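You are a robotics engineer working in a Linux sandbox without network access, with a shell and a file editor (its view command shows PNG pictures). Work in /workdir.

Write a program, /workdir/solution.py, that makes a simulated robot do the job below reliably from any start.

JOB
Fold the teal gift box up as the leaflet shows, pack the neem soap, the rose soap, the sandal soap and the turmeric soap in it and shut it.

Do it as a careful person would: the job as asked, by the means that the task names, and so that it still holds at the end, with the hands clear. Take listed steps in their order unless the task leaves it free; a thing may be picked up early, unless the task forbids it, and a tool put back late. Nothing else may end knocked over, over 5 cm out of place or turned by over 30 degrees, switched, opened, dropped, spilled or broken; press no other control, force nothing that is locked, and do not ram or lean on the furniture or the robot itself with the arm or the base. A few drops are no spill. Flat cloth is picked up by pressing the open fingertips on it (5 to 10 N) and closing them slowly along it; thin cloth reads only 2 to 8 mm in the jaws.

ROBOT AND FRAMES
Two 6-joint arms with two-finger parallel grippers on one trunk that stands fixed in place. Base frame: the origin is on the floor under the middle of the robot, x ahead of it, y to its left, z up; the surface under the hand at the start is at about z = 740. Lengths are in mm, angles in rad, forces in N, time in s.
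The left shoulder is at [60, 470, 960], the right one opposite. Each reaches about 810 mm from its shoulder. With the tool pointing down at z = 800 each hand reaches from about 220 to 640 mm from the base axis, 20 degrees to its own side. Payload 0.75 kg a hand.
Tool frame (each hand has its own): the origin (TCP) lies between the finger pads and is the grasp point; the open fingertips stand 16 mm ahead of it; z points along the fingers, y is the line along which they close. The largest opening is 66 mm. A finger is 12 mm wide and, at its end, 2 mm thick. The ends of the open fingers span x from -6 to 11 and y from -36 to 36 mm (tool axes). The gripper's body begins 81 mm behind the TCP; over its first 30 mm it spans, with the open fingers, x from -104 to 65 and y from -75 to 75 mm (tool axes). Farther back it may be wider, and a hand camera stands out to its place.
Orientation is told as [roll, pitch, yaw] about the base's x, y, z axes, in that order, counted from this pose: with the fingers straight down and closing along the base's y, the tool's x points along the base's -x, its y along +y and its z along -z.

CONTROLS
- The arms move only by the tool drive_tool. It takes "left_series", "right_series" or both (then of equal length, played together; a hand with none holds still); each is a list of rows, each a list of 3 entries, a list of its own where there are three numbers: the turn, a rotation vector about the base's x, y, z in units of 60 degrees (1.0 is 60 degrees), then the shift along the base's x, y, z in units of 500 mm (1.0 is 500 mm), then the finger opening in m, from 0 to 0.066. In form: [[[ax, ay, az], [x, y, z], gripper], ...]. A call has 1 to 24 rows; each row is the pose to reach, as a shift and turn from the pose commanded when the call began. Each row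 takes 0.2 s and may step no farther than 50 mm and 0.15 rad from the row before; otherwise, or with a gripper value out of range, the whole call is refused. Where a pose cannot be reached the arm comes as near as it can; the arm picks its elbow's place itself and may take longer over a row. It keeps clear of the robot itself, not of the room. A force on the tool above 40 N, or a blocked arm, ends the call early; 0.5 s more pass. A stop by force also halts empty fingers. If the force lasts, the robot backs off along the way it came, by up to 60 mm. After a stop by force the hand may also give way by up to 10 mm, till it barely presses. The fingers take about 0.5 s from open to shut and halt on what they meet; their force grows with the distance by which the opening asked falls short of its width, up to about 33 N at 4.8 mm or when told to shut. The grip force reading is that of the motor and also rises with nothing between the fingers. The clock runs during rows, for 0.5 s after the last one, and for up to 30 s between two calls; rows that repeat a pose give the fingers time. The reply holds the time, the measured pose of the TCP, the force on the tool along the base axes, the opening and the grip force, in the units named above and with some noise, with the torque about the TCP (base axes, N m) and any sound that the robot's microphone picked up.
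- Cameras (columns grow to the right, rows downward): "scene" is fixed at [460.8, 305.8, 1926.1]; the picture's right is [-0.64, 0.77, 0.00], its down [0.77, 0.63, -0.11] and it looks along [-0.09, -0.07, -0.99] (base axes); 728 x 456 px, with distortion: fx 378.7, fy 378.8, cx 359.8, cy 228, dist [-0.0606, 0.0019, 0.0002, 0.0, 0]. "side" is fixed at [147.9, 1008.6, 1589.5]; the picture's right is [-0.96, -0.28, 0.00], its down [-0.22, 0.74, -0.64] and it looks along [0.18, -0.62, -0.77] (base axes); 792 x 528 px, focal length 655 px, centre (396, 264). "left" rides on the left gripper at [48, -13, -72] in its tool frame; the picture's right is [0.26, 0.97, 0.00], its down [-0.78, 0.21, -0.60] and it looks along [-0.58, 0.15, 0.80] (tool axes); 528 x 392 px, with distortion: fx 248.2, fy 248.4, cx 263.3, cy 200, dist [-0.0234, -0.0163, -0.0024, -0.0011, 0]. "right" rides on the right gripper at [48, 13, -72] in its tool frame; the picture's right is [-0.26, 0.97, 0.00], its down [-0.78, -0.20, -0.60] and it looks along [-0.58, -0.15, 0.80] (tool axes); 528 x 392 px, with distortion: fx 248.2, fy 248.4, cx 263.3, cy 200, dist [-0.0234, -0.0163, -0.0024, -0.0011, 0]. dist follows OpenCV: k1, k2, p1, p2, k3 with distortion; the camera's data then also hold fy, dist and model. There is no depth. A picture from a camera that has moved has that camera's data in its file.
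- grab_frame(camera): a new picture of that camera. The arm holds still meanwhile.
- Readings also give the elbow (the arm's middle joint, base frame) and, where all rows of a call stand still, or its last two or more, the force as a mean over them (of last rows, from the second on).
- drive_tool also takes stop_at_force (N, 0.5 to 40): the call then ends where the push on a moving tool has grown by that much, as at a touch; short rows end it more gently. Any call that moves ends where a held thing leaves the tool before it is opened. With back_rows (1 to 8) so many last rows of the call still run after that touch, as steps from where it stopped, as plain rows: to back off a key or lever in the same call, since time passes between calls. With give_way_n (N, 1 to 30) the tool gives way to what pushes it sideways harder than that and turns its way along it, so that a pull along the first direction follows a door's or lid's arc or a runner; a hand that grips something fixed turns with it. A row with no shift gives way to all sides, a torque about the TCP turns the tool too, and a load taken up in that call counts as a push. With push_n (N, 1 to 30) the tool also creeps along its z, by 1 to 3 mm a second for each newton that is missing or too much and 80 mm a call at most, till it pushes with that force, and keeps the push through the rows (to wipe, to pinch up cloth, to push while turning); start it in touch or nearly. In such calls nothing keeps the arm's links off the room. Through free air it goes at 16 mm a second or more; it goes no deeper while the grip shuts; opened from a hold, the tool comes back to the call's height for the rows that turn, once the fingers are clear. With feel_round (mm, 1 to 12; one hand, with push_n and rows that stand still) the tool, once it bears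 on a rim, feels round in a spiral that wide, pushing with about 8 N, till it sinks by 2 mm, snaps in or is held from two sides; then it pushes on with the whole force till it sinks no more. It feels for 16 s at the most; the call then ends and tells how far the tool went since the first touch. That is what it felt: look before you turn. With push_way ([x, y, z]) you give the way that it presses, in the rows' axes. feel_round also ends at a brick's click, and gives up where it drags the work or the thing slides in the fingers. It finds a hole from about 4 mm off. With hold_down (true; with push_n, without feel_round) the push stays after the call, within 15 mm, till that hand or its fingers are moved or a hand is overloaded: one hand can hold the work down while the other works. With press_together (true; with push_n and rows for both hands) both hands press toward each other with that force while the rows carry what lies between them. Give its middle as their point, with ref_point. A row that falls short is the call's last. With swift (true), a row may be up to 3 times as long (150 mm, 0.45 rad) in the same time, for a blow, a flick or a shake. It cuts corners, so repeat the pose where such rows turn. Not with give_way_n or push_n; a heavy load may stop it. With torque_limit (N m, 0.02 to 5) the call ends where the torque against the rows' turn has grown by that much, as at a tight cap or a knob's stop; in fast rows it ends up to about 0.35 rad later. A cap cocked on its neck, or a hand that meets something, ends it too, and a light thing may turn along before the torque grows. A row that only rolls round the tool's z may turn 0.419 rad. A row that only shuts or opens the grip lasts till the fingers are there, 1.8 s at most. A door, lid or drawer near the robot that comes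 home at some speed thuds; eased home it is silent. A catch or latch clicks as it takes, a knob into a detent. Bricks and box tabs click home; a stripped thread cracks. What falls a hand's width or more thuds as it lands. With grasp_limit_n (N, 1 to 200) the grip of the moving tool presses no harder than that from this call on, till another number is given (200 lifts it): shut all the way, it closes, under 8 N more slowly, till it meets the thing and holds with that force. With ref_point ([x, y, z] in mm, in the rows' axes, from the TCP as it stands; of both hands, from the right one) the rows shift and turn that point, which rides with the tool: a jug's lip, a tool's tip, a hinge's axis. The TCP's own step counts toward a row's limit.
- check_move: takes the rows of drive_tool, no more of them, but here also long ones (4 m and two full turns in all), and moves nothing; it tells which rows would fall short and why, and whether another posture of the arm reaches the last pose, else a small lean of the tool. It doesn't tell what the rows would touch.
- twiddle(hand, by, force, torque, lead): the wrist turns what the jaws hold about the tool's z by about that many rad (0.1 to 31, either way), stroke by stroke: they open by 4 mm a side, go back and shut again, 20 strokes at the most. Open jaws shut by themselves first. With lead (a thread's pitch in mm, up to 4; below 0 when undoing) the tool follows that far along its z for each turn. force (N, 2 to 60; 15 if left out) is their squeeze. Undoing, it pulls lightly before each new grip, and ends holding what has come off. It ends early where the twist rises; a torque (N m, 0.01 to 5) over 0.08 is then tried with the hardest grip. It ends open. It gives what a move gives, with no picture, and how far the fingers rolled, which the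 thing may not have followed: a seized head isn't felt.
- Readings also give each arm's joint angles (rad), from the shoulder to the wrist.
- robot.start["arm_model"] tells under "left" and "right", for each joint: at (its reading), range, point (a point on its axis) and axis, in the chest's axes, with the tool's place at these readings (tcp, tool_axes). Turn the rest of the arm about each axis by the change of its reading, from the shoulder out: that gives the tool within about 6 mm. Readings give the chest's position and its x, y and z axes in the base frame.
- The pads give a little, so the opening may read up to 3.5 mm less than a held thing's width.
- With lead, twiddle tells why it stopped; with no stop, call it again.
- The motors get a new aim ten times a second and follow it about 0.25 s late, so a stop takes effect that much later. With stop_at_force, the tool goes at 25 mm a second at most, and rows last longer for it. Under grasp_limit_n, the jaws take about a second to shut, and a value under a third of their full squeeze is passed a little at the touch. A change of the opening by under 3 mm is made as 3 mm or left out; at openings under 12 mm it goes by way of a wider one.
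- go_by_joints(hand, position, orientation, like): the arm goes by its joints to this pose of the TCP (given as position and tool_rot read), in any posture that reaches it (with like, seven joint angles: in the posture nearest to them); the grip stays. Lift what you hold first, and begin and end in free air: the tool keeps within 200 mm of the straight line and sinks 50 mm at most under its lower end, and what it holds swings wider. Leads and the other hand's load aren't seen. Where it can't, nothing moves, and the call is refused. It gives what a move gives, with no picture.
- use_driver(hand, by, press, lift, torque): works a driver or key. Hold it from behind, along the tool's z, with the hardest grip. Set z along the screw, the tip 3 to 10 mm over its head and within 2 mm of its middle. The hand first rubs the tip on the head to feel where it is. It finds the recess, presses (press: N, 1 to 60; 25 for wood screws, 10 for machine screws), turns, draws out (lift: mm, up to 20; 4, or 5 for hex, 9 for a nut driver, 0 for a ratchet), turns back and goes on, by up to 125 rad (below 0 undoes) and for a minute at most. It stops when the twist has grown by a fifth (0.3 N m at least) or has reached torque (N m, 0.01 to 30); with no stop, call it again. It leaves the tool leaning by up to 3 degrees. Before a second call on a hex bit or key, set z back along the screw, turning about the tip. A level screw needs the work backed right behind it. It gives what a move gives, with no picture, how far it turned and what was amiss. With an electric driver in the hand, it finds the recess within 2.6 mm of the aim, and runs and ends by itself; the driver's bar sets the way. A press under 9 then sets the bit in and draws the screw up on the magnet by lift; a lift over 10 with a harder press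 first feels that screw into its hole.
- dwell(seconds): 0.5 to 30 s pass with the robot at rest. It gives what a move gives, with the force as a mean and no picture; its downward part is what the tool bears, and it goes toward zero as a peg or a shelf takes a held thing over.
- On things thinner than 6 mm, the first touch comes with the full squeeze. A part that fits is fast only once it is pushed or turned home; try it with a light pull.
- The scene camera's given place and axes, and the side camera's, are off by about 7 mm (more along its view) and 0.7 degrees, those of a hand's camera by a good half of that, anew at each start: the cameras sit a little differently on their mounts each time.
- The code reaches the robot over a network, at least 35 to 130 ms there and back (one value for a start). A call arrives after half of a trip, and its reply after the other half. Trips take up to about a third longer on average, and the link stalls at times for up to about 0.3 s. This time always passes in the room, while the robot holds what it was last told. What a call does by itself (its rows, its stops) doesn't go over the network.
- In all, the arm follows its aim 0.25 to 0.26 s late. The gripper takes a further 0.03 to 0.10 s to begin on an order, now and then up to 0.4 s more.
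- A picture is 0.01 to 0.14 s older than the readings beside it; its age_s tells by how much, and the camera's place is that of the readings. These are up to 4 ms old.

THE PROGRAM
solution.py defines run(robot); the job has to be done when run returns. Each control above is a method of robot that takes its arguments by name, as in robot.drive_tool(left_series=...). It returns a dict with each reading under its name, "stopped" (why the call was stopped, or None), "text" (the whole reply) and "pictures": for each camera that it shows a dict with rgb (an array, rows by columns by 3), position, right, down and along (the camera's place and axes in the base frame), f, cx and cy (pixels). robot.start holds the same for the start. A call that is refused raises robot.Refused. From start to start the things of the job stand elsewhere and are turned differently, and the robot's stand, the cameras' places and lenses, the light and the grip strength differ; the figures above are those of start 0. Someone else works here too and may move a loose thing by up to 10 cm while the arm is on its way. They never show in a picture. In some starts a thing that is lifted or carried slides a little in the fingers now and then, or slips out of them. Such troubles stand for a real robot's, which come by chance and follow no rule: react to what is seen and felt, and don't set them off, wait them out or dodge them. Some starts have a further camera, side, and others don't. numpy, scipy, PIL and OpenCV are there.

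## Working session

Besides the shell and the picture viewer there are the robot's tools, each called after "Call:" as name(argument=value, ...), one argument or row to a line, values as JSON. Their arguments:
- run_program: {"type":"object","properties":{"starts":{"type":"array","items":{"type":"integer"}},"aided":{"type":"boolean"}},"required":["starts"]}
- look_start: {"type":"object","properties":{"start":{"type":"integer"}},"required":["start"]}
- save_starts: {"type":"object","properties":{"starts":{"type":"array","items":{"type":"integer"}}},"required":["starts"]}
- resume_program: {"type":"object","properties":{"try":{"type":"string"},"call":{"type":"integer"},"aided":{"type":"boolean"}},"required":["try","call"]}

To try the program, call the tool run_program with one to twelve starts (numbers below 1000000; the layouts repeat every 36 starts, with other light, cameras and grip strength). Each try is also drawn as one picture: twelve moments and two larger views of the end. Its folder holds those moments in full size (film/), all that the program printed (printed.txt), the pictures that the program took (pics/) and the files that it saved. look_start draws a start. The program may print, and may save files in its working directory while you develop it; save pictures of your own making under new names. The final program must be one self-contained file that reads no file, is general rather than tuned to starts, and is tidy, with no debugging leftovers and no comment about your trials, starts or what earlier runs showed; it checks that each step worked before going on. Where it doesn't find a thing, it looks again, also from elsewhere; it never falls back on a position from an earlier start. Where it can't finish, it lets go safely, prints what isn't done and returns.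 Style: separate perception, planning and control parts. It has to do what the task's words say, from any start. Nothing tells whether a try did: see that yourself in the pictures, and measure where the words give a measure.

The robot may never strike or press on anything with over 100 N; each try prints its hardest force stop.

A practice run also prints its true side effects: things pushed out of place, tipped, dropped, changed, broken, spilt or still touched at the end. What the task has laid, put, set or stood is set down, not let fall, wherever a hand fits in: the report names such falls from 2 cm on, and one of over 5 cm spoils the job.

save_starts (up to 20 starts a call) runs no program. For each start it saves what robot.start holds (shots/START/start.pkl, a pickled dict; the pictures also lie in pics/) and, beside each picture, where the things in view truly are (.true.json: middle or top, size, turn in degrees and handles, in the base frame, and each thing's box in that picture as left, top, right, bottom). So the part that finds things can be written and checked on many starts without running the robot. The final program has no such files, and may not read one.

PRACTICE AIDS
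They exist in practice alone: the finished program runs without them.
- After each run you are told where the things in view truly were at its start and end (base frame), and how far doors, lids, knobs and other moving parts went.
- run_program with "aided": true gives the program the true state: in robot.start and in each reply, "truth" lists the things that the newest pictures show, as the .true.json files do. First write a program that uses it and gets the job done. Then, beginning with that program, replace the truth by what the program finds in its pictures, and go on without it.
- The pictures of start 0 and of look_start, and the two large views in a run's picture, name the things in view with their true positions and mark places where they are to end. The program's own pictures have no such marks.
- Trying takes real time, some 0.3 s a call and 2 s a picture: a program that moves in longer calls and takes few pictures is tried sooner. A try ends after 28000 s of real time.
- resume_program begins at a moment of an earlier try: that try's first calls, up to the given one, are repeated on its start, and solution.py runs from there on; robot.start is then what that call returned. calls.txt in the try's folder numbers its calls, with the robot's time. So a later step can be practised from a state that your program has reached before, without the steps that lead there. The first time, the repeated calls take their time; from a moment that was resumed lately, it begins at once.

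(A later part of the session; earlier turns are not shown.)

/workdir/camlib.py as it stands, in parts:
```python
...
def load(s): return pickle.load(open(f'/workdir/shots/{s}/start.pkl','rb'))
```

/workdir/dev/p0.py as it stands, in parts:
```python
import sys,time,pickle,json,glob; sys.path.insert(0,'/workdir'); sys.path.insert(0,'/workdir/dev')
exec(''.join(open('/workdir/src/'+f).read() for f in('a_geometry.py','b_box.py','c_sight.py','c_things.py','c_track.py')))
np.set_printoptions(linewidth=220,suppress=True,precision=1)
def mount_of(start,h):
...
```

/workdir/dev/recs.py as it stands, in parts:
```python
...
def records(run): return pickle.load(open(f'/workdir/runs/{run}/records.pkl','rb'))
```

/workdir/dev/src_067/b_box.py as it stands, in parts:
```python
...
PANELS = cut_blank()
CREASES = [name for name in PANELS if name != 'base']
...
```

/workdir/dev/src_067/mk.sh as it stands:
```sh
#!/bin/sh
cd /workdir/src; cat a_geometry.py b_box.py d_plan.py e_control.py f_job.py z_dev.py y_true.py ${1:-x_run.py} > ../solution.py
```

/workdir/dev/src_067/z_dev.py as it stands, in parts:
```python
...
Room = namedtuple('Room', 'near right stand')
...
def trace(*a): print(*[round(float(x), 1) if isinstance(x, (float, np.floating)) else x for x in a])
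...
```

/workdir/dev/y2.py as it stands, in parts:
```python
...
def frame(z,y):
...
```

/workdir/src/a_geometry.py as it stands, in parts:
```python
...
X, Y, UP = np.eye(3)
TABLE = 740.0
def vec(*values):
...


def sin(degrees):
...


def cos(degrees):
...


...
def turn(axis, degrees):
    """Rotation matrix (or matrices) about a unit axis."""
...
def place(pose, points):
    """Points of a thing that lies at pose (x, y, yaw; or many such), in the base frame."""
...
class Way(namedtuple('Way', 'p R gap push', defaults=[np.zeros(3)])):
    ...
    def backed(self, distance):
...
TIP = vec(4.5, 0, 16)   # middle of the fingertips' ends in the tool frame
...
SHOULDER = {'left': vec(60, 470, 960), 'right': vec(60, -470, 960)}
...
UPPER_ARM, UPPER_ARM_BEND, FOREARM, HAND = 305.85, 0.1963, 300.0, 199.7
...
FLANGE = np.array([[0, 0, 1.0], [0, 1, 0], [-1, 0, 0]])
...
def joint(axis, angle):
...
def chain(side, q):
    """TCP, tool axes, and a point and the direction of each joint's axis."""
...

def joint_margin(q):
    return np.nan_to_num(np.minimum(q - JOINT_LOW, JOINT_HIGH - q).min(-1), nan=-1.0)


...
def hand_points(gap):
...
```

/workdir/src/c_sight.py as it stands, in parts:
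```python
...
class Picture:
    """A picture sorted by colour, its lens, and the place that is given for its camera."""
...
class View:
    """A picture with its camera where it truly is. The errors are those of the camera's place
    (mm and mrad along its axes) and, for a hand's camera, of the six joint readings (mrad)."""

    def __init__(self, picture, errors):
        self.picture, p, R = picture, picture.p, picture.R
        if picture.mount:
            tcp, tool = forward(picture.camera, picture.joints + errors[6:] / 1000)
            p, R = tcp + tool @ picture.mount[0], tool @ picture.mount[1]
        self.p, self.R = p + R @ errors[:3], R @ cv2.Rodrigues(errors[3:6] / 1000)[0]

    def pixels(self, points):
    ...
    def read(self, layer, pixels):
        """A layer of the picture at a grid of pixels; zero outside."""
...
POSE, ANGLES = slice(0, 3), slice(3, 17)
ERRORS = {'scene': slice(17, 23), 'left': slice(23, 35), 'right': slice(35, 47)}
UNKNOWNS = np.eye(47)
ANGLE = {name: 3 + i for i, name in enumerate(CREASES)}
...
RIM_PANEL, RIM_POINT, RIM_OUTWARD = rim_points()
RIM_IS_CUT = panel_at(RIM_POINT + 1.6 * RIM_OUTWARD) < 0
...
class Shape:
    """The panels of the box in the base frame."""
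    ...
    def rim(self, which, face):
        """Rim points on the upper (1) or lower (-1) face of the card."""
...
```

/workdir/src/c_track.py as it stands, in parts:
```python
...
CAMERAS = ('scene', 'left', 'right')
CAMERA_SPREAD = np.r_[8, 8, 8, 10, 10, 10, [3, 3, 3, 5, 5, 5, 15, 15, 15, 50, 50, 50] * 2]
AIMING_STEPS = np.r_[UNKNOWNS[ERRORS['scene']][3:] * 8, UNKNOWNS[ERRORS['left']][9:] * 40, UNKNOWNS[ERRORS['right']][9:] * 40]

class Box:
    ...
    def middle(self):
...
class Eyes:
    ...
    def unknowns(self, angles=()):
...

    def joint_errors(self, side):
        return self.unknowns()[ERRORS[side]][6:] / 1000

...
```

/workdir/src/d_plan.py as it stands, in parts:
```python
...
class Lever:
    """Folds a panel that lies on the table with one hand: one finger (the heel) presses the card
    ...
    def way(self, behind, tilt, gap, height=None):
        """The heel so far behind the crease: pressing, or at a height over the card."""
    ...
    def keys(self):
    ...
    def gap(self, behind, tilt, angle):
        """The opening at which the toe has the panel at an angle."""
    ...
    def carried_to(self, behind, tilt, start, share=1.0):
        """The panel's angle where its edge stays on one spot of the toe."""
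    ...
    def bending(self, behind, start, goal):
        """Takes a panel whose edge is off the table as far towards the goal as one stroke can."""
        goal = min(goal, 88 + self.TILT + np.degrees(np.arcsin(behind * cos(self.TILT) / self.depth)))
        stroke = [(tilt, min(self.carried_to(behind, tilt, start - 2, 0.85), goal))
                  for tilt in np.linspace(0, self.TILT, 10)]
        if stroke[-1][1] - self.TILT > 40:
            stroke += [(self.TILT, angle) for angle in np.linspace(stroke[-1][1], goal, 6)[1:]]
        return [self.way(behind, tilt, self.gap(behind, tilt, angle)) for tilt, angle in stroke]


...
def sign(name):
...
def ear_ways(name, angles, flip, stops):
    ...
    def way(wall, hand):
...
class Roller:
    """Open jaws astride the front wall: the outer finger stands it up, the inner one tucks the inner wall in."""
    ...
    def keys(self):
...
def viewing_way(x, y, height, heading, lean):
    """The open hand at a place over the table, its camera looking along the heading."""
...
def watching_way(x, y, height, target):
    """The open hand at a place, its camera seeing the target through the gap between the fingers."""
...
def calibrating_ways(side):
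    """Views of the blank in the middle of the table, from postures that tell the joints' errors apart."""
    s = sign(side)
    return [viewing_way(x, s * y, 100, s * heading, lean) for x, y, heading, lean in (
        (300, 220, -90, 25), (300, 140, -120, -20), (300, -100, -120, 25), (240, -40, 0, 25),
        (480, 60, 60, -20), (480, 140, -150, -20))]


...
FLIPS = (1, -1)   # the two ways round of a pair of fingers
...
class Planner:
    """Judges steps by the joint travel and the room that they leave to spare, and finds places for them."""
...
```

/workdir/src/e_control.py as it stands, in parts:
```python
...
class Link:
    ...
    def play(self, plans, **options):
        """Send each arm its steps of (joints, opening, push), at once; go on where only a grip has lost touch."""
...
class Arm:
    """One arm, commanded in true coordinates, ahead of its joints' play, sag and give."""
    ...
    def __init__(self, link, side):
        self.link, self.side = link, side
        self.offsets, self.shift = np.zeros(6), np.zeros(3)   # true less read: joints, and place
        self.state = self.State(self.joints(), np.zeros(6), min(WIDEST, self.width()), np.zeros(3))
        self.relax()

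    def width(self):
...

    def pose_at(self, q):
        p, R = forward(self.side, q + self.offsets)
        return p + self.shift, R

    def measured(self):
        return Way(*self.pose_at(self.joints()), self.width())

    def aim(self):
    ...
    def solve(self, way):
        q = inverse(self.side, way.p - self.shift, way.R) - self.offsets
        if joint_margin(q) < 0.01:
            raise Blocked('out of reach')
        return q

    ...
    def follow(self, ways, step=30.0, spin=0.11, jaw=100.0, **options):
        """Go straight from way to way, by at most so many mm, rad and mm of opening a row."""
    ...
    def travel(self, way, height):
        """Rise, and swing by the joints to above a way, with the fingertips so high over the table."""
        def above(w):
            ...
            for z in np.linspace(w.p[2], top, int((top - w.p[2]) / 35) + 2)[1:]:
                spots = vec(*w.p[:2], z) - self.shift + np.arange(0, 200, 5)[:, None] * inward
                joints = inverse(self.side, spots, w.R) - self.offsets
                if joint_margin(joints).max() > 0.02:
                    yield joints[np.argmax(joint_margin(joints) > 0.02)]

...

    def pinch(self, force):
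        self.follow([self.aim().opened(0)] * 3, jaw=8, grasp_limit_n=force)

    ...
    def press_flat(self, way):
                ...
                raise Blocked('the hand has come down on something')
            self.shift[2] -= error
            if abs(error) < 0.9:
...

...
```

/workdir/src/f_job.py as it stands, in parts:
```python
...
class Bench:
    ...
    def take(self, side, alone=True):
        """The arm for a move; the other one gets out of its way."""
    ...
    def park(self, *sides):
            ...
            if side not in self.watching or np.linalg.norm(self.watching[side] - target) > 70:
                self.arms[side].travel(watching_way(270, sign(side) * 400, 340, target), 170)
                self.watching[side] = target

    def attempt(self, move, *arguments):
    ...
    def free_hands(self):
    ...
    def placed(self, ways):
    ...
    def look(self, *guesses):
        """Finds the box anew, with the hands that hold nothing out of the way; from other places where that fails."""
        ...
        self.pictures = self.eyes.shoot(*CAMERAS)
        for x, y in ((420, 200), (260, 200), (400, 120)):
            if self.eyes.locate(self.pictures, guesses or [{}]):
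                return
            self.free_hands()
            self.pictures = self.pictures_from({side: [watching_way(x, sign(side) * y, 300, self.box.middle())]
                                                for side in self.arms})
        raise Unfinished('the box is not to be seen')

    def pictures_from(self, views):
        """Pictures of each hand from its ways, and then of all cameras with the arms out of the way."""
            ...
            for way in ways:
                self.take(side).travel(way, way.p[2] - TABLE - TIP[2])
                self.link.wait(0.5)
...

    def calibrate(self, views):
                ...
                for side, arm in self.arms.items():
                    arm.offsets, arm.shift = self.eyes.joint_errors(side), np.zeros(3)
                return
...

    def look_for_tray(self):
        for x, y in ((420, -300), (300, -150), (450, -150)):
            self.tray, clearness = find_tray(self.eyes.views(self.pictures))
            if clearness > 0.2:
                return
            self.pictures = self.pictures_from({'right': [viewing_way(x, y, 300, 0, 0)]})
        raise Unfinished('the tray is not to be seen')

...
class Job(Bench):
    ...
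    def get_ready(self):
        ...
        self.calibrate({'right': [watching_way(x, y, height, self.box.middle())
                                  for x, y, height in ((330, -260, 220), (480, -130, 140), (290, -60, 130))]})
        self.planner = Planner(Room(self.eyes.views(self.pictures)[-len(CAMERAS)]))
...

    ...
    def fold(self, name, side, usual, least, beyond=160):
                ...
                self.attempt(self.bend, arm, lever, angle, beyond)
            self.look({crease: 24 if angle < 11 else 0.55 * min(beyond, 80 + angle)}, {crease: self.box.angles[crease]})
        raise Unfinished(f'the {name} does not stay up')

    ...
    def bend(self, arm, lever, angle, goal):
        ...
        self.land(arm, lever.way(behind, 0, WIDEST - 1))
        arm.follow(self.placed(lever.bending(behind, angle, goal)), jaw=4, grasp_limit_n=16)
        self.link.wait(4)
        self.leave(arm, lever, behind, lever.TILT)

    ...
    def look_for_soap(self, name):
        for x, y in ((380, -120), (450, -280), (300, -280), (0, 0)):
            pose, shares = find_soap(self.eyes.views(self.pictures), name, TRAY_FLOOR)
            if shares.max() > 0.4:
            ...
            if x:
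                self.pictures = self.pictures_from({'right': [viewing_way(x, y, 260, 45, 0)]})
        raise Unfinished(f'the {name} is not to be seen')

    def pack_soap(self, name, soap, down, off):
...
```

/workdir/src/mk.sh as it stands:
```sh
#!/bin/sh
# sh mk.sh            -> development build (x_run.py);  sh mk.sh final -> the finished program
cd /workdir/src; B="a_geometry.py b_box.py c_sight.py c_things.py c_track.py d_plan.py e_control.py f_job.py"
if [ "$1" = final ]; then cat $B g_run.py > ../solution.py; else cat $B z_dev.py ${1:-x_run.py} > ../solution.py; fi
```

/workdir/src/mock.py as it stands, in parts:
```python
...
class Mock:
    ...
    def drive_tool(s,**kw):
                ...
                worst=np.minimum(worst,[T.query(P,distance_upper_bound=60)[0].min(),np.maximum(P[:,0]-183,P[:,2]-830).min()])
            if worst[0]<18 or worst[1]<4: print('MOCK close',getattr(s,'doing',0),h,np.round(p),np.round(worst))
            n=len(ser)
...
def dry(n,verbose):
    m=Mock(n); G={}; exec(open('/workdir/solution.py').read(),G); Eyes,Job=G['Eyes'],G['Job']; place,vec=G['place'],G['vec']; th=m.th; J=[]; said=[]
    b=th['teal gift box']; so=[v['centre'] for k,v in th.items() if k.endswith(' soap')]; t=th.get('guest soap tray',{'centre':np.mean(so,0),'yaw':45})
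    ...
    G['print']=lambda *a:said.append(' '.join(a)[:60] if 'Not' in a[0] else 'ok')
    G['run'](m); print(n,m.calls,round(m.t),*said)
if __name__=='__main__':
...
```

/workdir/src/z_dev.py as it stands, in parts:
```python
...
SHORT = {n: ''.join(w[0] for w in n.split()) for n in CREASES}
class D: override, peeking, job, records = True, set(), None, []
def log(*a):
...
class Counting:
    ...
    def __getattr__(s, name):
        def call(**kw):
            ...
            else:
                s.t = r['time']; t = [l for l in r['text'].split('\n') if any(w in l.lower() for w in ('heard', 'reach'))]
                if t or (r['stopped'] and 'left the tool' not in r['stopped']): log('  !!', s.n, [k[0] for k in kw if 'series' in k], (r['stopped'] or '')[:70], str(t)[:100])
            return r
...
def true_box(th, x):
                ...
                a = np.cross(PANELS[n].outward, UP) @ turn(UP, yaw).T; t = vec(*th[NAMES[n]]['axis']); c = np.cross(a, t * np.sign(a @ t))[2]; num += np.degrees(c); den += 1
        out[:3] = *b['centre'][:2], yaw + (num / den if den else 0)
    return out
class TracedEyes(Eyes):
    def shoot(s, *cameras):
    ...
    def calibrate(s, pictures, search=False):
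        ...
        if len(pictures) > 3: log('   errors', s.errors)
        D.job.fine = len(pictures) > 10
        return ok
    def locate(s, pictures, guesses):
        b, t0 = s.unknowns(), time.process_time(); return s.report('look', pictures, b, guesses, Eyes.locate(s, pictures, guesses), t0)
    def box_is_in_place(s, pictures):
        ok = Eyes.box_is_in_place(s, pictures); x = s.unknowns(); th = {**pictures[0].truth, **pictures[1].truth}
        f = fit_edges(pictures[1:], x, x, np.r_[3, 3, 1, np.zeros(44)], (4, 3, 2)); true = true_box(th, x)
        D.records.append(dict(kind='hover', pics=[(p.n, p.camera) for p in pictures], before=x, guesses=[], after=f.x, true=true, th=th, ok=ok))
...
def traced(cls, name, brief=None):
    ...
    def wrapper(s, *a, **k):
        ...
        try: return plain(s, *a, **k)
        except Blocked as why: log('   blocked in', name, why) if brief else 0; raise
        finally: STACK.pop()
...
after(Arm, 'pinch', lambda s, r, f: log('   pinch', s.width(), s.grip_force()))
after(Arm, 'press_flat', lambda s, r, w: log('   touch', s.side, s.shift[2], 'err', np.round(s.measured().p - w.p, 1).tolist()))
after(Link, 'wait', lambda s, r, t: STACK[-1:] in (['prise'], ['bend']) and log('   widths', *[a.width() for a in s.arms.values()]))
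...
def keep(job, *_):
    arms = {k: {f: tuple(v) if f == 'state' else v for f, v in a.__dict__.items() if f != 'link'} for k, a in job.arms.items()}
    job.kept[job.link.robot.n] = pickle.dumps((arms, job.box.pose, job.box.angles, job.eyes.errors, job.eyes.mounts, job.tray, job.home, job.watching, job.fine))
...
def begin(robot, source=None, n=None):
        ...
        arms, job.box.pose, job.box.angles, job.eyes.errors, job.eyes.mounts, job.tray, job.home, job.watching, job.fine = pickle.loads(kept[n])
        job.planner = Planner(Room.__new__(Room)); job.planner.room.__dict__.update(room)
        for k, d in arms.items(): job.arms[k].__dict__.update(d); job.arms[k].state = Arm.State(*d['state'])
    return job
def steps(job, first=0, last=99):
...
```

```bash
cd /workdir/dev && cat > p12.py <<'E'
exec(open('/workdir/dev/p0.py').read())
from scipy.optimize import least_squares
def grav(side,q):
    p,R,points,directions=chain(side,q)
    masses=((0.8,points[1:3].mean(0),2),(0.75,points[2:4].mean(0),3),(1.0,points[3]+R[:,2]*85+R[:,0]*CX,6))
    return sum((directions*np.cross((at-points)/1000,-9.81*m*UP)).sum(1)*(np.arange(6)<b) for m,at,b in masses)
CX=-15
def fk(side,q,g):
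    # g: 7 x 6 errors of each link (shift, turn)
    def E(T,k):
        if not g[k].any(): return T
        D=np.eye(4); D[:3,:3]=cv2.Rodrigues(g[k,3:]/1000)[0]; D[:3,3]=g[k,:3]; return T@D
    def H(R,t=(0,0,0)): D=np.eye(4); D[:3,:3]=R; D[:3,3]=t; return D
    I=np.eye(3); T=E(H(I,SHOULDER[side]),0)@H(joint(UP,q[0])); T=E(T,1)@H(joint(Y,q[1]))@H(I,joint(Y,UPPER_ARM_BEND)@UP*UPPER_ARM)
    T=E(T,2)@H(joint(Y,q[2]-np.pi/2))@H(I,X*FOREARM); T=E(T,3)@H(joint(X,q[3])); T=E(T,4)@H(joint(Y,q[4])); T=E(T,5)@H(joint(X,q[5])@FLANGE)@H(I,UP*HAND)
    return T[:3,3],T[:3,:3]
class Pic: pass
BLOCKS=dict(pose=3,mount=6,off=6,flex=6,lash=6,head=6,scale=6,sin=6,cos=6,base=6,links=30,lens=3)
SIG=dict(pose=vec(.5,.5,.4),mount=vec(8,8,8,15,15,15),off=60,flex=50,lash=20,head=10,scale=30,sin=30,cos=30,base=vec(10,10,10,20,20,20),links=np.tile([3,3,3,10,10,10],5),lens=vec(5,5,20))
def run(name,side,use,show=True):
    M,pose,x,data=pickle.load(open(f'/tmp/{name}.pkl','rb')); data=[d for d in data if d['side']==side and len(d['pts'])>30]
    for d in data: d['loc']=(d['pts']-vec(*pose[:2],TABLE))@turn(UP,pose[2]); d['tau']=grav(side,d['q'])
    use=['pose','mount','off']+use; sig=np.concatenate([np.ones(BLOCKS[b])*SIG[b] for b in use])
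    def unpack(z):
        P={b:np.zeros(n) for b,n in BLOCKS.items()}; i=0
        for b in use: P[b]=z[i:i+BLOCKS[b]]; i+=BLOCKS[b]
        return P
    def res(z):
        P=unpack(z); out=[]; g=np.r_[P['base'],P['links']].reshape(6,6)
        for d in data:
            q=d['q']; q=q+(P['off']+P['flex']*d['tau']+P['lash']*np.tanh(d['tau']/0.03)+P['head']*d['heading']+P['scale']*q+P['sin']*np.sin(q)+P['cos']*np.cos(q))/1000
            t,R=fk(side,q,g); v=View.__new__(View); v.picture=Pic(); v.picture.focal,v.picture.middle,v.picture.distortion=d['lens']
            v.picture.focal=v.picture.focal*(1+P['lens'][2]/1000); v.picture.middle=v.picture.middle+P['lens'][:2]
            Rc=R@M[side][1]; v.p=t+R@M[side][0]+Rc@P['mount'][:3]; v.R=Rc@cv2.Rodrigues(P['mount'][3:]/1000)[0]
            out.append(((v.pixels(place(pose+P['pose'],d['loc']))-d['target'])*d['normal']).sum(1))
        return np.r_[np.concatenate(out),z/sig]
    z=np.zeros(len(sig))
    for it in range(3):
        r=res(z); J=np.array([res(z+0.01*e)-r for e in np.eye(len(z))]).T/0.01; z=z-np.linalg.lstsq(J,r,rcond=None)[0]
    r=res(z)[:-len(z)]; P=unpack(z); print(name[4:],side,'%.3f'%r.std(),*[f'{b} {P[b]}' for b in (use if show else use[3:]) if b!='links']); return P,r,data
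if __name__=='__main__':
  for name in('071_start9','071_start7'):
    for side in SHOULDER:
        for use in ([],['flex'],['lash'],['head'],['scale'],['sin','cos'],['base'],['links'],['lens']): run(name,side,use,not use)
E
python3 p12.py
```

```text
start9 left 0.544 pose [ 1.1 -1.6 -0. ] mount [ 5.1  3.7 -0.1  6.3  2.  -1.9] off [ -0.8   2.   -8.1 -13.9  -3.7 -28.3]
start9 left 0.534 flex [-0.   0.5  1.1  0.8 -0.8  5.3]
start9 left 0.541 lash [-0.   0.3 -0.8 -0.4 -0.4  0.1]
start9 left 0.538 head [ 0.1 -0.1  0.2  0.2  0.2 -0.2]
start9 left 0.523 scale [ 5.2  5.3  1.9 -0.9  2.1  0. ]
start9 left 0.518 sin [-3.   4.8  0.7 -1.1  1.1 -0.3] cos [ 8.1 -2.9 -2.3 -1.3 -2.5 -1.1]
start9 left 0.462 base [-1.1  1.8  0.1 -2.6  7.2  0.2]
start9 left 0.453
start9 left 0.536 lens [-0.6 -0.7  0.4]
start9 right 0.419 pose [-1.2 -2.3  0.1] mount [-2.2  4.8  2.8  0.8  7.1  6.9] off [  9.3   2.9  -1.3 -32.3  13.3  14.1]
start9 right 0.417 flex [-0.  -0.3 -0.5 -0.7  0.3  5.2]
start9 right 0.418 lash [-0.   0.3 -0.1  0.1  0.3 -0.2]
start9 right 0.415 head [-0.1 -0.1  0.3  0.1  0.4  0.4]
start9 right 0.415 scale [-1.   0.2  1.7  0.7  1.5  0.1]
start9 right 0.403 sin [-2.2  1.  -1.   1.1  2.7  0.7] cos [ 0.1  1.  -2.7  0.1 -0.5 -1.4]
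start9 right 0.407 base [-0.4  3.4 -1.   1.3  2.3  0.5]
start9 right 0.394
start9 right 0.417 lens [-0.2 -0.5 -0.3]
start7 left 0.540 pose [-2.   2.9 -0.1] mount [ 0.  -2.2 -4.4  0.1  0.2  1.1] off [-5.8  0.6  2.2 37.1 18.1 12.8]
start7 left 0.531 flex [  0.   -0.3   0.3  -0.5  -4.  -12.7]
start7 left 0.527 lash [ 0.   0.1  0.3 -0.2 -0.5 -0.6]
start7 left 0.536 head [-0.  -0.1 -0.  -0.2 -0.1  0.1]
start7 left 0.531 scale [-0.2 -1.3 -0.6 -0.   0.5 -0.1]
start7 left 0.526 sin [-3.5  6.1 -3.1 -0.4  1.1 -0.1] cos [ 2.7 11.  -0.4  0.2 -0.2 -0.5]
start7 left 0.518 base [ 2.  -4.   1.5  5.8  0.3 -0.6]
start7 left 0.494
start7 left 0.505 lens [-0.9 -1.6  3.1]
start7 right 0.433 pose [0.2 0.2 0.4] mount [ 3.3 -2.2  9.9 -0.2  0.9 -0.5] off [ 33.8   2.3   2.2 -77.3 -28.5  -6.5]
start7 right 0.426 flex [ 0.  -0.1 -0.4  0.9 -0.6  9.8]
start7 right 0.428 lash [-0.   0.2  0.2  0.1 -0.2  0.9]
start7 right 0.427 head [-0.2 -0.  -0.1  0.1 -0.1  0.2]
start7 right 0.419 scale [-3.4 -1.7 -0.6 -0.5 -1.  -0. ]
start7 right 0.415 sin [ 3.2 -2.8 -0.9 -0.7 -0.8 -0. ] cos [ 6.2 -0.3  0.7 -0.1  1.1  0. ]
start7 right 0.427 base [-3.4  1.6 -1.5  2.6 -0.7  2.7]
start7 right 0.402
start7 right 0.431 lens [-0.2  0.2  1. ]
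```

```bash
cd /workdir/dev && cat > p13.py <<'E'
exec(open('/workdir/dev/p12.py').read().split("if __name__")[0])
for name in('071_start9','071_start7'):
    for side in SHOULDER:
        P,r,data=run(name,side,['base','links'],False); print(P['links'].reshape(5,6))
        P,r,data=run(name,side,['base','links','lens','flex','sin','cos','lash','head'],False)
        i=0;o=[]
        for d in data: n=len(d['pts']); o.append(round(float(np.sqrt((r[i:i+n]**2).mean())),2)); i+=n
        print(o)
E
python3 p13.py
```

```text
start9 left 0.438 base [-1.3  0.2  0.5 -0.1  6.8  0.2]
[[-1.2  0.2  0.  -1.8 -0.1  0.1]
 [ 0.3  0.2  1.4  0.9 -0.2 -0.4]
 [ 0.1  0.2 -0.2 -0.3 -0.9  0.4]
 [ 0.1  0.1  1.  -0.3 -0.1 -1. ]
 [-0.1  0.1 -1.2 -0.7 -0.1  0.5]]
start9 left 0.392 base [-1.6  0.1  1.7  0.4  7.2  0.2] lens [-0.7 -1.2  1.4] flex [  0.   -4.1   6.1   1.7   5.9 -17.3] sin [ 0.7 34.7  0.6 -1.5  0.3 -0.2] cos [ 0.3  6.1 -6.7 -0.3 -4.6 -0. ] lash [ 0.   0.6 -2.7 -0.5 -0.1  1. ] head [ 0.2  0.1  0.1  0.4 -0.1  0.2]
[0.15, 0.41, 0.19, 0.19, 0.29, 0.24, 0.42, 0.43, 0.35, 0.65, 0.49, 0.3, 0.41, 0.5, 0.35, 0.29, 0.15, 0.57, 0.54, 0.32, 0.52, 0.19, 0.37, 0.71, 0.48, 0.31, 0.28, 0.39, 0.32, 0.54, 0.39, 0.5]
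start9 right 0.388 base [-0.9  4.4 -1.8  0.1  1.5  1. ]
[[-2.5 -1.  -0.2  1.  -0.   0.2]
 [ 0.2 -1.   0.9  0.7 -0.  -0.6]
 [ 0.4 -1.   0.2 -0.9  0.5 -3.8]
 [ 0.4 -0.1  0.4 -0.9  0.4  2.8]
 [-0.  -0.1  0.3  0.4  0.4 -0.9]]
start9 right 0.356 base [-1.5  3.9  0.6  5.6  1.2  0.4] lens [ 0.2  0.  -1.8] flex [  0.   -2.2   4.5   9.4   2.7 -12.8] sin [ 8.7 21.5 -2.6  5.   0.8  0.7] cos [ 2.9  6.4 -5.  -4.3 -2.8 -1.6] lash [ 0.   0.4 -1.1 -0.1  0.4  0.2] head [-0.1 -0.3 -0.1 -0.1 -0.1  0.1]
[0.56, 0.33, 0.48, 0.65, 0.31, 0.28, 0.24, 0.36, 0.33, 0.34, 0.3, 0.34, 0.28, 0.56, 0.23, 0.33, 0.22, 0.21, 0.35, 0.51, 0.38, 0.41, 0.37, 0.46, 0.35, 0.49, 0.42, 0.31, 0.13, 0.38, 0.21]
start7 left 0.479 base [ 2.7 -5.   1.   4.2 -1.7 -0.7]
[[-0.   0.2  0.1 -3.4 -0.  -0.2]
 [-0.2  0.2 -0.9  2.   0.1  0.6]
 [-0.4  0.2 -0.1  1.  -0.2  1.9]
 [-0.3  0.2  1.   1.   0.4 -0.5]
 [-0.2  0.2 -0.   0.3  0.4 -1.8]]
start7 left 0.429 base [ 3.7 -7.9  0.9  9.8  2.3  0.3] lens [-0.6 -2.  -0.1] flex [  0.    0.3   2.2  -2.1   1.7 -12.4] sin [ 8.4  0.1 -0.7 -2.2  0.2 -0.3] cos [-3.3  2.7 -0.1  0.2 -2.1  0.4] lash [-0.  -1.4 -0.1 -1.2 -0.5 -0.4] head [-0.1  0.1  0.3 -0.2 -0.   0.6]
[0.34, 0.34, 0.43, 0.41, 0.32, 0.68, 0.53, 0.6, 0.23, 0.44, 0.65, 0.49, 0.48, 0.54, 0.37, 0.48, 0.39, 0.41, 0.34, 0.43, 0.24, 0.23, 0.36, 0.36, 0.53, 0.52, 0.57, 0.33, 0.41, 0.4, 0.45, 0.45]
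start7 right 0.395 base [-2.6  5.4 -1.   0.7  0.6  2.9]
[[-1.8 -0.6 -0.1  2.   0.1  0.7]
 [-0.2 -0.6 -1.1  0.8  0.1 -0.5]
 [-0.3 -0.6 -0.8 -2.1 -2.6 -2.5]
 [-0.3 -0.   0.9 -2.1 -0.7  1.8]
 [ 0.9 -0.  -0.5 -0.2 -0.7 -1.4]]
start7 right 0.379 base [-1.4  7.2 -3.   0.1  0.1  2.6] lens [-0.2 -0.1 -0.7] flex [ -0.    0.7   0.5  -0.4  -5.2 -28.3] sin [ 3.4 -0.7 -0.3 -1.   1.5 -0.5] cos [-1.5 -3.8 -3.4  0.3  0.5  0.8] lash [ 0.  -0.5  0.3 -0.4  0.3  2.6] head [-0.   0.   0.1  0.1  0.1  0. ]
[0.21, 0.26, 0.32, 0.26, 0.44, 0.41, 0.47, 0.42, 0.3, 0.64, 0.41, 0.38, 0.34, 0.32, 0.32, 0.39, 0.36, 0.43, 0.43, 0.28, 0.38, 0.23, 0.43, 0.38, 0.48, 0.37, 0.34, 0.55, 0.53, 0.41, 0.41, 0.34]
```

```bash
cd /workdir/src && python3 - <<'E'
import re
def sub(f,a,b,n=1):
    s=open(f).read(); assert s.count(a)>=1,(f,a); open(f,'w').write(s.replace(a,b) if n==0 else s.replace(a,b,n))
sub('a_geometry.py','''def joint_margin(q):''','''class Flaws:
    """How an arm differs from its drawing: the errors of its six joint readings (mrad),
    and of its shoulder's place (mm) and tilt (mrad)."""

    def __init__(self, side, errors=np.zeros(11)):
        self.side, self.offsets = side, errors[:6] / 1000
        self.shoulder, self.tilt = SHOULDER[side] + errors[6:9], cv2.Rodrigues(np.r_[errors[9:], 0] / 1000)[0]

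    def forward(self, q):
        p, R = forward(self.side, q + self.offsets)
        return self.shoulder + self.tilt @ (p - SHOULDER[self.side]), self.tilt @ R

    def inverse(self, p, R):
        return inverse(self.side, SHOULDER[self.side] + (p - self.shoulder) @ self.tilt, self.tilt.T @ R) - self.offsets


def joint_margin(q):''')
sub('c_sight.py','''(mm and mrad along its axes) and, for a hand's camera, of the six joint readings (mrad)."""''','''(mm and mrad along its axes) and, for a hand's camera, the flaws of its arm."""''')
sub('c_sight.py','''forward(picture.camera, picture.joints + errors[6:] / 1000)''','''Flaws(picture.camera, errors[6:]).forward(picture.joints)''')
sub('c_sight.py',''''left': slice(23, 35), 'right': slice(35, 47)}
UNKNOWNS = np.eye(47)''',''''left': slice(23, 40), 'right': slice(40, 57)}
UNKNOWNS = np.eye(57)''')
sub('c_track.py','''[3, 3, 3, 5, 5, 5, 15, 15, 15, 50, 50, 50] * 2]''','''[4, 4, 4, 5, 5, 5, 15, 8, 8, 50, 50, 50, 3, 3, 3, 4, 4] * 2]''')
sub('c_track.py','''AIMING_STEPS = np.r_[UNKNOWNS[ERRORS['scene']][3:] * 8, UNKNOWNS[ERRORS['left']][9:] * 40, UNKNOWNS[ERRORS['right']][9:] * 40]''',
'''AIMING_STEPS = np.concatenate([UNKNOWNS[ERRORS['scene']][3:] * 8] + [UNKNOWNS[ERRORS[side]][9:12] * 40 for side in SHOULDER])''')
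sub('c_track.py','''    def joint_errors(self, side):
        return self.unknowns()[ERRORS[side]][6:] / 1000''','''    def flaws(self, side):
        return Flaws(side, self.unknowns()[ERRORS[side]][6:])''')
sub('e_control.py','''        self.link, self.side = link, side
        self.offsets, self.shift = np.zeros(6), np.zeros(3)   # true less read: joints, and place
''','''        self.link, self.side, self.flaws = link, side, Flaws(side)
''')
sub('e_control.py','''    def pose_at(self, q):
        p, R = forward(self.side, q + self.offsets)
        return p + self.shift, R

''','')
sub('e_control.py','self.pose_at(','self.flaws.forward(',0)
sub('e_control.py','inverse(self.side, way.p - self.shift, way.R) - self.offsets','self.flaws.inverse(way.p, way.R)')
sub('e_control.py','''                spots = vec(*w.p[:2], z) - self.shift + np.arange(0, 200, 5)[:, None] * inward
                joints = inverse(self.side, spots, w.R) - self.offsets
''','''                joints = self.flaws.inverse(vec(*w.p[:2], z) + np.arange(0, 200, 5)[:, None] * inward, w.R)
''')
sub('e_control.py','self.shift[2] -= error','self.flaws.shoulder[2] -= error')
sub('f_job.py','arm.offsets, arm.shift = self.eyes.joint_errors(side), np.zeros(3)','arm.flaws = self.eyes.flaws(side)')
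sub('z_dev.py',"s.shift[2], 'err'","s.flaws.shoulder[2] - D.job.eyes.flaws(s.side).shoulder[2], 'err'")
sub('z_dev.py',"np.zeros(44)","np.zeros(54)")
sub('z_dev.py',"{f: tuple(v) if f == 'state' else v for","{f: tuple(v) if f == 'state' else v.__dict__ if f == 'flaws' else v for")
sub('z_dev.py',"job.arms[k].state = Arm.State(*d['state'])","job.arms[k].state = Arm.State(*d['state']); job.arms[k].flaws = Flaws(k); job.arms[k].flaws.__dict__.update(d['flaws'])")
E
cd ../dev; cat > p14.py <<'E'
exec(open('/workdir/dev/p0.py').read()); exec(open('/workdir/src/d_plan.py').read())
import camlib
S=[camlib.load(s) for s in (0,5,9,14,20,30)]; st=S[0]; rng=np.random.default_rng(0)
def work(side):
    W=[]; A={**dict.fromkeys(CREASES,0.),'left side':88,'right side':88}
    if side=='left':
        for f in FLIPS:
            W+=[w.placed(vec(345,40,0)) for w in Lever('left side',0,f).keys()[::2]]
            for n,p in (('right wing',(340,-10,112)),('left wing',(345,-5,72)),('flap',(345,-5,72))): W+=[w.placed(vec(*p)) for w in Lever(n,0,f).keys()[::2]]
    else:
        for f in FLIPS:
            W+=[w.placed(vec(365,-40,25)) for w in Lever('right side',0,f).keys()[::2]]+[w.placed(vec(345,-30,95)) for w in Lever('inner wall',0,f).keys()[::2]+Roller(f).keys()]
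    for f in FLIPS:
        for e in (('right back ear','left back ear') if side=='left' else ('right front ear','left front ear')): W+=[w.placed(vec(345,-30,95)) for w in ear_ways(e,A,f,(0,150))]
    return [(q,w) for w in W for q in [inverse(side,w.p,w.R)] if joint_margin(q)>0.1]
for side in SHOULDER:
    dark=np.mean([s['pictures'][side]['rgb'].mean(2)<45 for s in S],0)>0.4; dark=cv2.dilate(np.uint8(dark),np.ones((25,25)))
    mount=mount_of(st,side); pic=Picture(side,st['pictures'][side],mount); e=ERRORS[side]; free=np.r_[0:3,e.start:e.stop]
    sig=np.r_[50,50,10,np.zeros(14),CAMERA_SPREAD][free]
    def info(way,yaw):
        pic.joints=inverse(side,way.p,way.R); x=np.r_[345,40,yaw,np.zeros(54)]; cut=np.flatnonzero(RIM_IS_CUT)[::2]
        def px(x,d=0): sh=Shape(x); return View(pic,x[e]).pixels(sh.rim(cut,np.ones(len(cut)))+d)
        P=px(x); pts=Shape(x).rim(cut,np.ones(len(cut))); v=View(pic,x[e]); T=px(x,np.cross(UP,RIM_OUTWARD[cut])@turn(UP,yaw).T)-P; N=T[:,::-1]*(1,-1)/np.linalg.norm(T,axis=1,keepdims=True)
        ok=(P>12).all(1)&(P<(516,380)).all(1)&(pts[:,0]>215)&((pts-v.p)@v.R[:,2]>50); ok[ok]=dark[np.int32(P[ok,1]),np.int32(P[ok,0])]==0
        if ok.sum()<26: return None
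        J=np.array([((px(x+0.05*UNKNOWNS[i])-P)*N).sum(1)[ok]/0.05 for i in free]).T
        C=0.3**2*np.eye(ok.sum())+J[:,6:9]@J[:,6:9].T*1.3**2+J[:,3:6]@J[:,3:6].T*0.4**2
        return J.T@np.linalg.solve(C,J)
    G=[]
    for q,w in work(side):
        def tip(x):
            p,R=Flaws(side,x[e][6:]).forward(q); B=turn(UP,x[2]); return np.r_[B.T@(p+R@TIP-place(x[:3],np.zeros(3)))*(1,1,.5),B.T@R[:,1]*40]
        x=np.r_[345,40,0,np.zeros(54)]; G.append(np.array([(tip(x+.05*UNKNOWNS[i])-tip(x))/.05 for i in free]).T)
    Q=sum(g.T@g for g in G)/len(G); cands=[]; s=sign(side)
    while len(cands)<260:
        c=(rng.choice(np.arange(240,561,20)),rng.choice(np.arange(-120,241,20)),rng.choice([150,180,210]),rng.choice(np.arange(-180,180,15)),rng.choice([-25,-10,10,25]))
        w=viewing_way(c[0],s*c[1],c[2],s*c[3],c[4]); q=inverse(side,w.p,w.R); H=w.p+hand_points(66)@w.R.T
        if joint_margin(q)<0.25 or q[4]<0.4 or q[2]<0.85 or chain(side,q)[2][:,2].max()>1243 or (H[:,0].max()>400 and (s*H[:,1]).max()>280): continue
        I=[info(w,y) for y in (-25,15)]
        if I[0] is not None and I[1] is not None: cands.append((c,I))
    pk=watching_way(*((270,400,340) if side=='left' else (470,-360,260)),vec(395,40,740)); base=[np.diag(sig**-2.)+info(pk,y) for y in (-25,15)]
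    cost=lambda ch:np.sqrt(np.mean([np.trace(Q@np.linalg.inv(base[k]+sum(cands[i][1][k] for i in ch))) for k in (0,1)]))
    for n in (4,6,8):
        ch=[]
        for _ in range(n): ch.append(min(range(len(cands)),key=lambda i:cost(ch+[i])))
        for _ in range(2):
            for j in range(n): ch[j]=min(range(len(cands)),key=lambda i:cost(ch[:j]+ch[j+1:]+[i]))
        print(side,n,round(cost(ch),2),[tuple(map(int,cands[i][0])) for i in ch])
E
time python3 p14.py
```

```text
left 4 0.68 [(400, 80, 150, 45, -25), (240, 100, 150, 0, 25), (340, 60, 180, -180, 25), (520, 200, 150, -180, -25)]
left 6 0.57 [(520, 80, 150, 90, -25), (240, 100, 150, 0, 25), (340, 60, 180, -180, 25), (340, 240, 180, -105, -25), (400, 80, 150, 45, -25), (240, -60, 180, -15, 25)]
left 8 0.5 [(320, 120, 180, 90, 25), (240, 100, 150, 0, 25), (240, -40, 180, -120, 25), (520, 200, 150, -180, -25), (320, 160, 150, 30, -25), (240, -60, 180, -15, 25), (400, 140, 150, -75, -25), (520, 80, 150, 90, -25)]
right 4 0.62 [(280, -40, 150, 30, -25), (460, 60, 150, 30, 25), (240, 160, 150, -135, -25), (420, 160, 180, -135, 25)]
right 6 0.53 [(480, 120, 150, 120, -25), (280, 80, 150, -30, 25), (240, 160, 150, -135, -25), (420, 160, 180, -135, 25), (460, 60, 150, 30, 25), (280, -40, 150, 30, -25)]
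right 8 0.47 [(280, -40, 150, 30, -25), (240, 40, 210, 15, 25), (240, 160, 150, -135, -25), (420, 160, 180, -135, 25), (460, 60, 150, 30, 25), (280, -40, 150, 30, -25), (500, 100, 150, -165, -25), (400, 140, 150, -90, 25)]/workdir/dev/p14.py:23: RuntimeWarning: invalid value encountered in divide
  P=px(x); pts=Shape(x).rim(cut,np.ones(len(cut))); v=View(pic,x[e]); T=px(x,np.cross(UP,RIM_OUTWARD[cut])@turn(UP,yaw).T)-P; N=T[:,::-1]*(1,-1)/np.linalg.norm(T,axis=1,keepdims=True)

real	0m25.412s
user	0m25.440s
sys	0m0.116s
```

```bash
cd /workdir/dev && python3 - <<'E'
s=open('p14.py').read()
s=s[:s.index("    while len(cands)<260")]+'''
    pk=watching_way(*((270,400,340) if side=='left' else (470,-360,260)),vec(395,40,740)); base=[np.diag(sig**-2.)+info(pk,y) for y in (-25,15)]
    for SET in ([(480, 120, 150, 120, -25), (460, 60, 150, 30, 25), (280, -40, 150, 30, -25), (280, 80, 150, -30, 25), (240, 160, 150, -135, -25), (420, 160, 150, -135, 25)],
       [(520, 80, 150, 90, -25), (400, 80, 150, 45, -25),(240, 100, 150, 0, 25), (240, -60, 180, -15, 25), (340, 240, 180, -105, -25), (340, 60, 180, -180, 25)],
       [(480, 100, 150, 110, -25), (420, 80, 150, 40, -25),(250, 90, 150, -15, 25), (280, -40, 150, 30, 25), (300, 180, 150, -115, -25), (400, 140, 150, -140, 25)]):
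        W=[viewing_way(c[0],s*c[1],c[2],s*c[3],c[4]) for c in SET]; I=[[info(w,y) for w in W] for y in (-25,15)]
        print(side,np.sqrt(np.mean([np.trace(Q@np.linalg.inv(base[k]+sum(i for i in I[k] if i is not None))) for k in (0,1)])).round(2),[i is None for k in I for i in k].count(True),[(int(np.degrees(q[5])),int(100*joint_margin(q)),int(chain(side,q)[2][:,2].max())) for w in [pk]+W for q in [inverse(side,w.p,w.R)]])
'''
exec(s)
E
```

```text
left 0.58 1 [(45, 43, 1275), (-147, 47, 1195), (-88, 39, 1118), (-83, 42, 1125), (-53, 98, 1237), (52, 95, 1233), (111, 66, 1182)]
left 0.57 0 [(45, 43, 1275), (-116, 41, 1125), (-77, 55, 1159), (-93, 97, 1236), (-71, 59, 1167), (48, 81, 1234), (131, 45, 1135)]
left 0.56 0 [(45, 43, 1275), (-136, 66, 1183), (-74, 46, 1137), (-77, 99, 1238), (-105, 31, 1098), (46, 86, 1220), (113, 65, 1181)]
right 0.53 0 [(-83, 74, 1237), (147, 47, 1195), (88, 39, 1118), (83, 42, 1125), (53, 98, 1237), (-52, 95, 1233), (-111, 66, 1182)]
right 0.58 0 [(-83, 74, 1237), (116, 41, 1125), (77, 55, 1159), (93, 97, 1236), (71, 59, 1167), (-48, 81, 1234), (-131, 45, 1135)]
right 0.57 1 [(-83, 74, 1237), (136, 66, 1183), (74, 46, 1137), (77, 99, 1238), (105, 31, 1098), (-46, 86, 1220), (-113, 65, 1181)]<string>:23: RuntimeWarning: invalid value encountered in divide
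```

```bash
cd /workdir/src && cat > /workdir/src/ed.py <<'E'
def sub(f,a,b,n=1):
    f='/workdir/src/'+f; s=open(f).read(); assert s.count(a)>=1,(f,a); assert n==0 or s.count(a)==1,('many',f,a); open(f,'w').write(s.replace(a,b))
E
python3 - <<'E'
from ed import sub
sub('d_plan.py','''    return [viewing_way(x, s * y, 100, s * heading, lean) for x, y, heading, lean in (
        (300, 220, -90, 25), (300, 140, -120, -20), (300, -100, -120, 25), (240, -40, 0, 25),
        (480, 60, 60, -20), (480, 140, -150, -20))]
''','''    return [viewing_way(x, s * y, 150, s * heading, lean) for x, y, heading, lean in (
        (420, 160, -135, 25), (240, 160, -135, -25), (280, 80, -30, 25), (280, -40, 30, -25),
        (460, 60, 30, 25), (480, 120, 120, -25))]


# Where the hands wait (x, y, height). The right arm stays low and stretched, for a drying rack hangs over it.
PARKING = {'left': (270, 400, 340), 'right': (470, -360, 260)}
LOOKOUTS = ((440, 220, 240), (330, 130, 220), (460, 100, 220))   # for the left hand; mirrored for the right
''')
sub('d_plan.py','''        """Takes a panel whose edge is off the table as far towards the goal as one stroke can."""''',
'''        """Takes a panel whose edge is off the table as far towards the goal as one stroke can.
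        The hand tips; then, where the toe has got behind the panel, the jaws shut, in two parts."""''')
sub('d_plan.py','''        stroke = [(tilt, min(self.carried_to(behind, tilt, start - 2, 0.85), goal))
                  for tilt in np.linspace(0, self.TILT, 10)]
        if stroke[-1][1] - self.TILT > 40:
            stroke += [(self.TILT, angle) for angle in np.linspace(stroke[-1][1], goal, 6)[1:]]
        return [self.way(behind, tilt, self.gap(behind, tilt, angle)) for tilt, angle in stroke]
''','''        parts = [[(tilt, min(self.carried_to(behind, tilt, start - 2, 0.85), goal))
                  for tilt in np.linspace(0, self.TILT, 10)]]
        reached = parts[0][-1][1]
        if self.TILT + 40 < reached < goal:
            shutting = [(self.TILT, angle) for angle in np.linspace(reached, goal, 9)[1:]]
            parts += [shutting[:2], shutting[2:]]
        return [[self.way(behind, tilt, self.gap(behind, tilt, angle)) for tilt, angle in part] for part in parts]
''')
sub('f_job.py','''        arm.follow(self.placed(lever.bending(behind, angle, goal)), jaw=4, grasp_limit_n=16)
''','''        for ways in lever.bending(behind, angle, goal):
            arm.follow(self.placed(ways), jaw=4, grasp_limit_n=16)
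            if arm.width() > arm.state.gap + 4:   # the panel's edge has jammed on the toe
                break
''')
sub('f_job.py','''            self.look({crease: 24 if angle < 11 else 0.55 * min(beyond, 80 + angle)}, {crease: self.box.angles[crease]})
''','''            as_before = {other: self.box.angles[other] for other in CREASES if crease in (other, PANELS[other].parent)}
            self.look({**as_before, crease: 24 if angle < 11 else 0.55 * min(beyond, 110 + angle)}, as_before)
''')
sub('f_job.py','''                self.arms[side].travel(watching_way(270, sign(side) * 400, 340, target), 170)
                self.watching[side] = target
''','''                self.arms[side].get_to(watching_way(*PARKING[side], target), 170)
                self.watching[side] = target
''')
sub('f_job.py','''        for x, y in ((420, 200), (260, 200), (400, 120)):
            if self.eyes.locate(self.pictures, guesses or [{}]):
                return
            self.free_hands()
            self.pictures = self.pictures_from({side: [watching_way(x, sign(side) * y, 300, self.box.middle())]
''','''        for x, y, height in LOOKOUTS:
            if self.eyes.locate(self.pictures, guesses or [{}]):
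                return
            self.free_hands()
            self.pictures = self.pictures_from({side: [watching_way(x, sign(side) * y, height, self.box.middle())]
''')
sub('f_job.py','self.take(side).travel(way, way.p[2] - TABLE - TIP[2])','self.take(side).get_to(way, way.p[2] - TABLE - TIP[2])')
sub('f_job.py','''        for x, y in ((420, -300), (300, -150), (450, -150)):
''','''        for x, y, height in LOOKOUTS:
''')
sub('f_job.py','''[viewing_way(x, y, 300, 0, 0)]''','''[watching_way(x, -y, height, vec(500, -300))]''')
sub('f_job.py','''        for x, y in ((380, -120), (450, -280), (300, -280), (0, 0)):
''','''        for x, y, height in LOOKOUTS:
''')
sub('f_job.py','''            if x:
                self.pictures = self.pictures_from({'right': [viewing_way(x, y, 260, 45, 0)]})
''','''            self.pictures = self.pictures_from({'right': [watching_way(x, -y, height, target) for target in (self.tray, self.box.pose)]})
''')
sub('f_job.py','''((330, -260, 220), (480, -130, 140), (290, -60, 130))''','''((400, -220, 200), (480, -110, 150), (290, -60, 150))''')
sub('e_control.py','''    def pinch(self, force):''','''    def get_to(self, way, height):
        """Travel with an empty hand; where that is broken off, draw back and try once more."""
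        try:
            self.travel(way, height)
        except Blocked:
            self.follow([self.aim().backed(25)])
            self.travel(way, height)

    def pinch(self, force):''')
sub('z_dev.py','class D: override, peeking, job, records = True, set(), None, []','class D: override, peeking, job, records, frame = False, set(), None, [], np.zeros(3)')
sub('z_dev.py','''        out[:3] = *b['centre'][:2], yaw + (num / den if den else 0)
''','''        out[:3] = *b['centre'][:2], yaw + (num / den if den else 0)
        out[:3] += D.frame; out[:2] += np.radians(D.frame[2]) * vec(40 - out[1], out[0] - 345)
''')
sub('z_dev.py','''        D.job.fine = len(pictures) > 10
''','''        D.job.fine = len(pictures) > 10
        if D.job.fine: D.frame = D.frame + (D.records[-1]['after'][:3] - D.records[-1]['true'][:3]); D.job.fine = list(D.frame)
''')
sub('z_dev.py','''        job.planner = Planner(Room.__new__(Room));''','''        D.frame = np.array(job.fine or np.zeros(3)); job.planner = Planner(Room.__new__(Room));''')
sub('z_dev.py','''(r['stopped'] or '')[:70], str(t)[:100])''','''(r['stopped'] or '')[:70], str(t)[:100], *[np.int32(r[k[:-6] + 'force']) for k in kw if 'series' in k])''')
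sub('z_dev.py','''if any(w in l.lower() for w in ('heard', 'reach'))]''','''if any(w in l.lower() for w in ('heard', 'reach', 'leant', 'struck'))]''')
sub('z_dev.py',"log('   blocked in', name, why)","log('   blocked in', name, str(why)[:50])")
sub('mock.py','''            if worst[0]<18''','''                if h=='right':
                    pts=s.G['chain'](h,q)[2]; A=np.linspace(pts[2],pts[3],8); A=A[A[:,1]<s.edge-20]; s.head=max(s.head,A[:,2].max(initial=0))
                s.bent=min(s.bent,(round(q[2]-.196,2),getattr(s,'doing','')))
            if worst[0]<18''')
sub('mock.py',"; J=[]; said=[]","; J=[]; said=[]; m.G=G; m.head=0; m.bent=(9,''); m.edge=G['Room'](G['View'](G['Picture']('scene',m.start['pictures']['scene']),np.zeros(6))).right")
sub('mock.py',"print(n,m.calls,round(m.t),*said)","print(n,m.calls,round(m.t),'head',round(m.head),*m.bent,*said)")
E
sh mk.sh final; (python3 mock.py 33 3 16 2 9 > /tmp/m1 2>&1 &) ; python3 mock.py 6 13 23 27 10; sleep 5; cat /tmp/m1
```

```text
MOCK close close_lid right [384. -73. 852.] [11. 28.]
6 394 1005 head 1253 0.42 pack_soap T600,-260 s330,70,0 P B B c370,-50,30 P B B c350,0,90 T T c340,-60,95 P B R c350,-10,112 P B B c340,-10,72 P B P B T500,-260 C p381,117,72 T382,-133 ok
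MOCK close close_lid right [384. -73. 852.] [11. 28.]
13 393 1010 head 1253 0.42 pack_soap T600,-260 s340,100,20 P B B c370,-50,30 P B B c350,0,90 T T c340,-60,95 P B R c350,-10,112 P B B c340,-10,72 P B P B T500,-260 C p406,193,72 T405,-55 ok
MOCK close close_lid right [384. -73. 852.] [11. 28.]
23 395 1009 head 1253 0.42 pack_soap T640,-220 s330,70,0 P B B c370,-50,30 P B B c350,0,90 T T c340,-60,95 P B R c350,-10,112 P B B c340,-10,72 P B P B T490,-240 C p393,155,72 T500,-74 ok
MOCK close close_lid right [406. -20. 853.] [11. 70.]
27 406 1046 head 1247 0.42 pack_soap T630,-230 s320,70,5 P B B c370,-50,25 P B B c350,0,90 T T c340,-60,95 P B R c350,-10,112 P B B c340,-10,72 P B P B T500,-260 c350,30,85 C p356,103,85 T413,-131 ok
MOCK close close_lid right [384. -73. 852.] [11. 28.]
10 381 997 head 0 0.4 pack_soap T450,-380 s330,80,7 P B B c370,-50,25 P B B c350,0,90 T T c340,-60,95 P B R c350,-10,112 P B B c340,-10,72 P B P B C T380,-256 ok
MOCK close close_lid right [406. -10. 853.] [11. 70.]
33 415 1087 head 1247 0.4 close_lid T680,-200 s340,80,4 P B B c370,-50,30 P B B c350,0,90 T T c340,-60,95 P B R c350,-10,112 P B B c340,-10,72 P B P B c310,0,90 T460,-200 c350,40,85 C p359,153,85 T375,-87 ok
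MOCK close close_lid right [384. -73. 852.] [11. 28.]
3 398 1031 head 1257 0.41 pack_soap T680,-200 s320,70,3 P B B c370,-50,30 P B B c350,0,90 T T c340,-60,95 P B R c350,-10,112 P B B c340,-10,72 P B P B T490,-240 C p369,79,72 T560,-85 ok
MOCK close close_lid right [384. -73. 852.] [11. 28.]
16 406 1044 head 1253 0.4 pack_soap T650,-230 s330,90,15 s350,100,15 P B B c370,-50,30 P B B c350,0,90 T T c340,-60,95 P B R c350,-10,112 P B B c340,-10,72 P B P B T480,-230 C p403,184,72 T373,-51 ok
MOCK close close_lid right [384. -73. 852.] [11. 28.]
2 400 1035 head 1253 0.42 pack_soap T690,-250 s340,50,-17 P B B c370,-50,25 P B B c350,0,90 T T c340,-60,95 P B R c350,-10,112 P B B c340,-10,72 P B P B T490,-250 C p403,184,72 T447,-33 ok
MOCK close close_lid right [410. -14. 853.] [12. 87.]
9 381 976 head 0 0.4 pack_soap T470,-380 P B B c370,-50,25 P B B c350,0,90 T T c340,-60,95 P B R c350,-10,112 P B B c340,-10,72 P B P B c350,30,90 C T428,-280 ok
```

```bash
cd /workdir/src
cat > x_run.py <<'E'
def run(robot):
    D.peeking = {'roll_front', 'lock_front', 'close_lid', 'tuck_flap'}
    job = begin(robot)
    if abs(robot.start['right_position'][1] + 40) < 3:
        arm = job.arms['right']; arm.travel(viewing_way(420, -100, 200, 45, 0), 170)
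        for z in (1250, 1256, 1262):
            q = vec(0.9, np.arccos((z - 960) / UPPER_ARM) - UPPER_ARM_BEND, 1.9, 0, 1.2, 0); q0 = arm.joints()
            try: job.link.play({arm: [(k, 66, np.zeros(3)) for k in np.r_[np.linspace(q0, q, 14), np.linspace(q, q * (0, 1, 1, 1, 1, 1), 14), np.linspace(q * (0, 1, 1, 1, 1, 1), q, 14)]]}); log('sweep', z, job.link.readings['right_elbow'])
            except Blocked as why: log('sweep', z, why); break
    steps(job, 0, 99)
E
sh mk.sh
```

```text
(no output)
```

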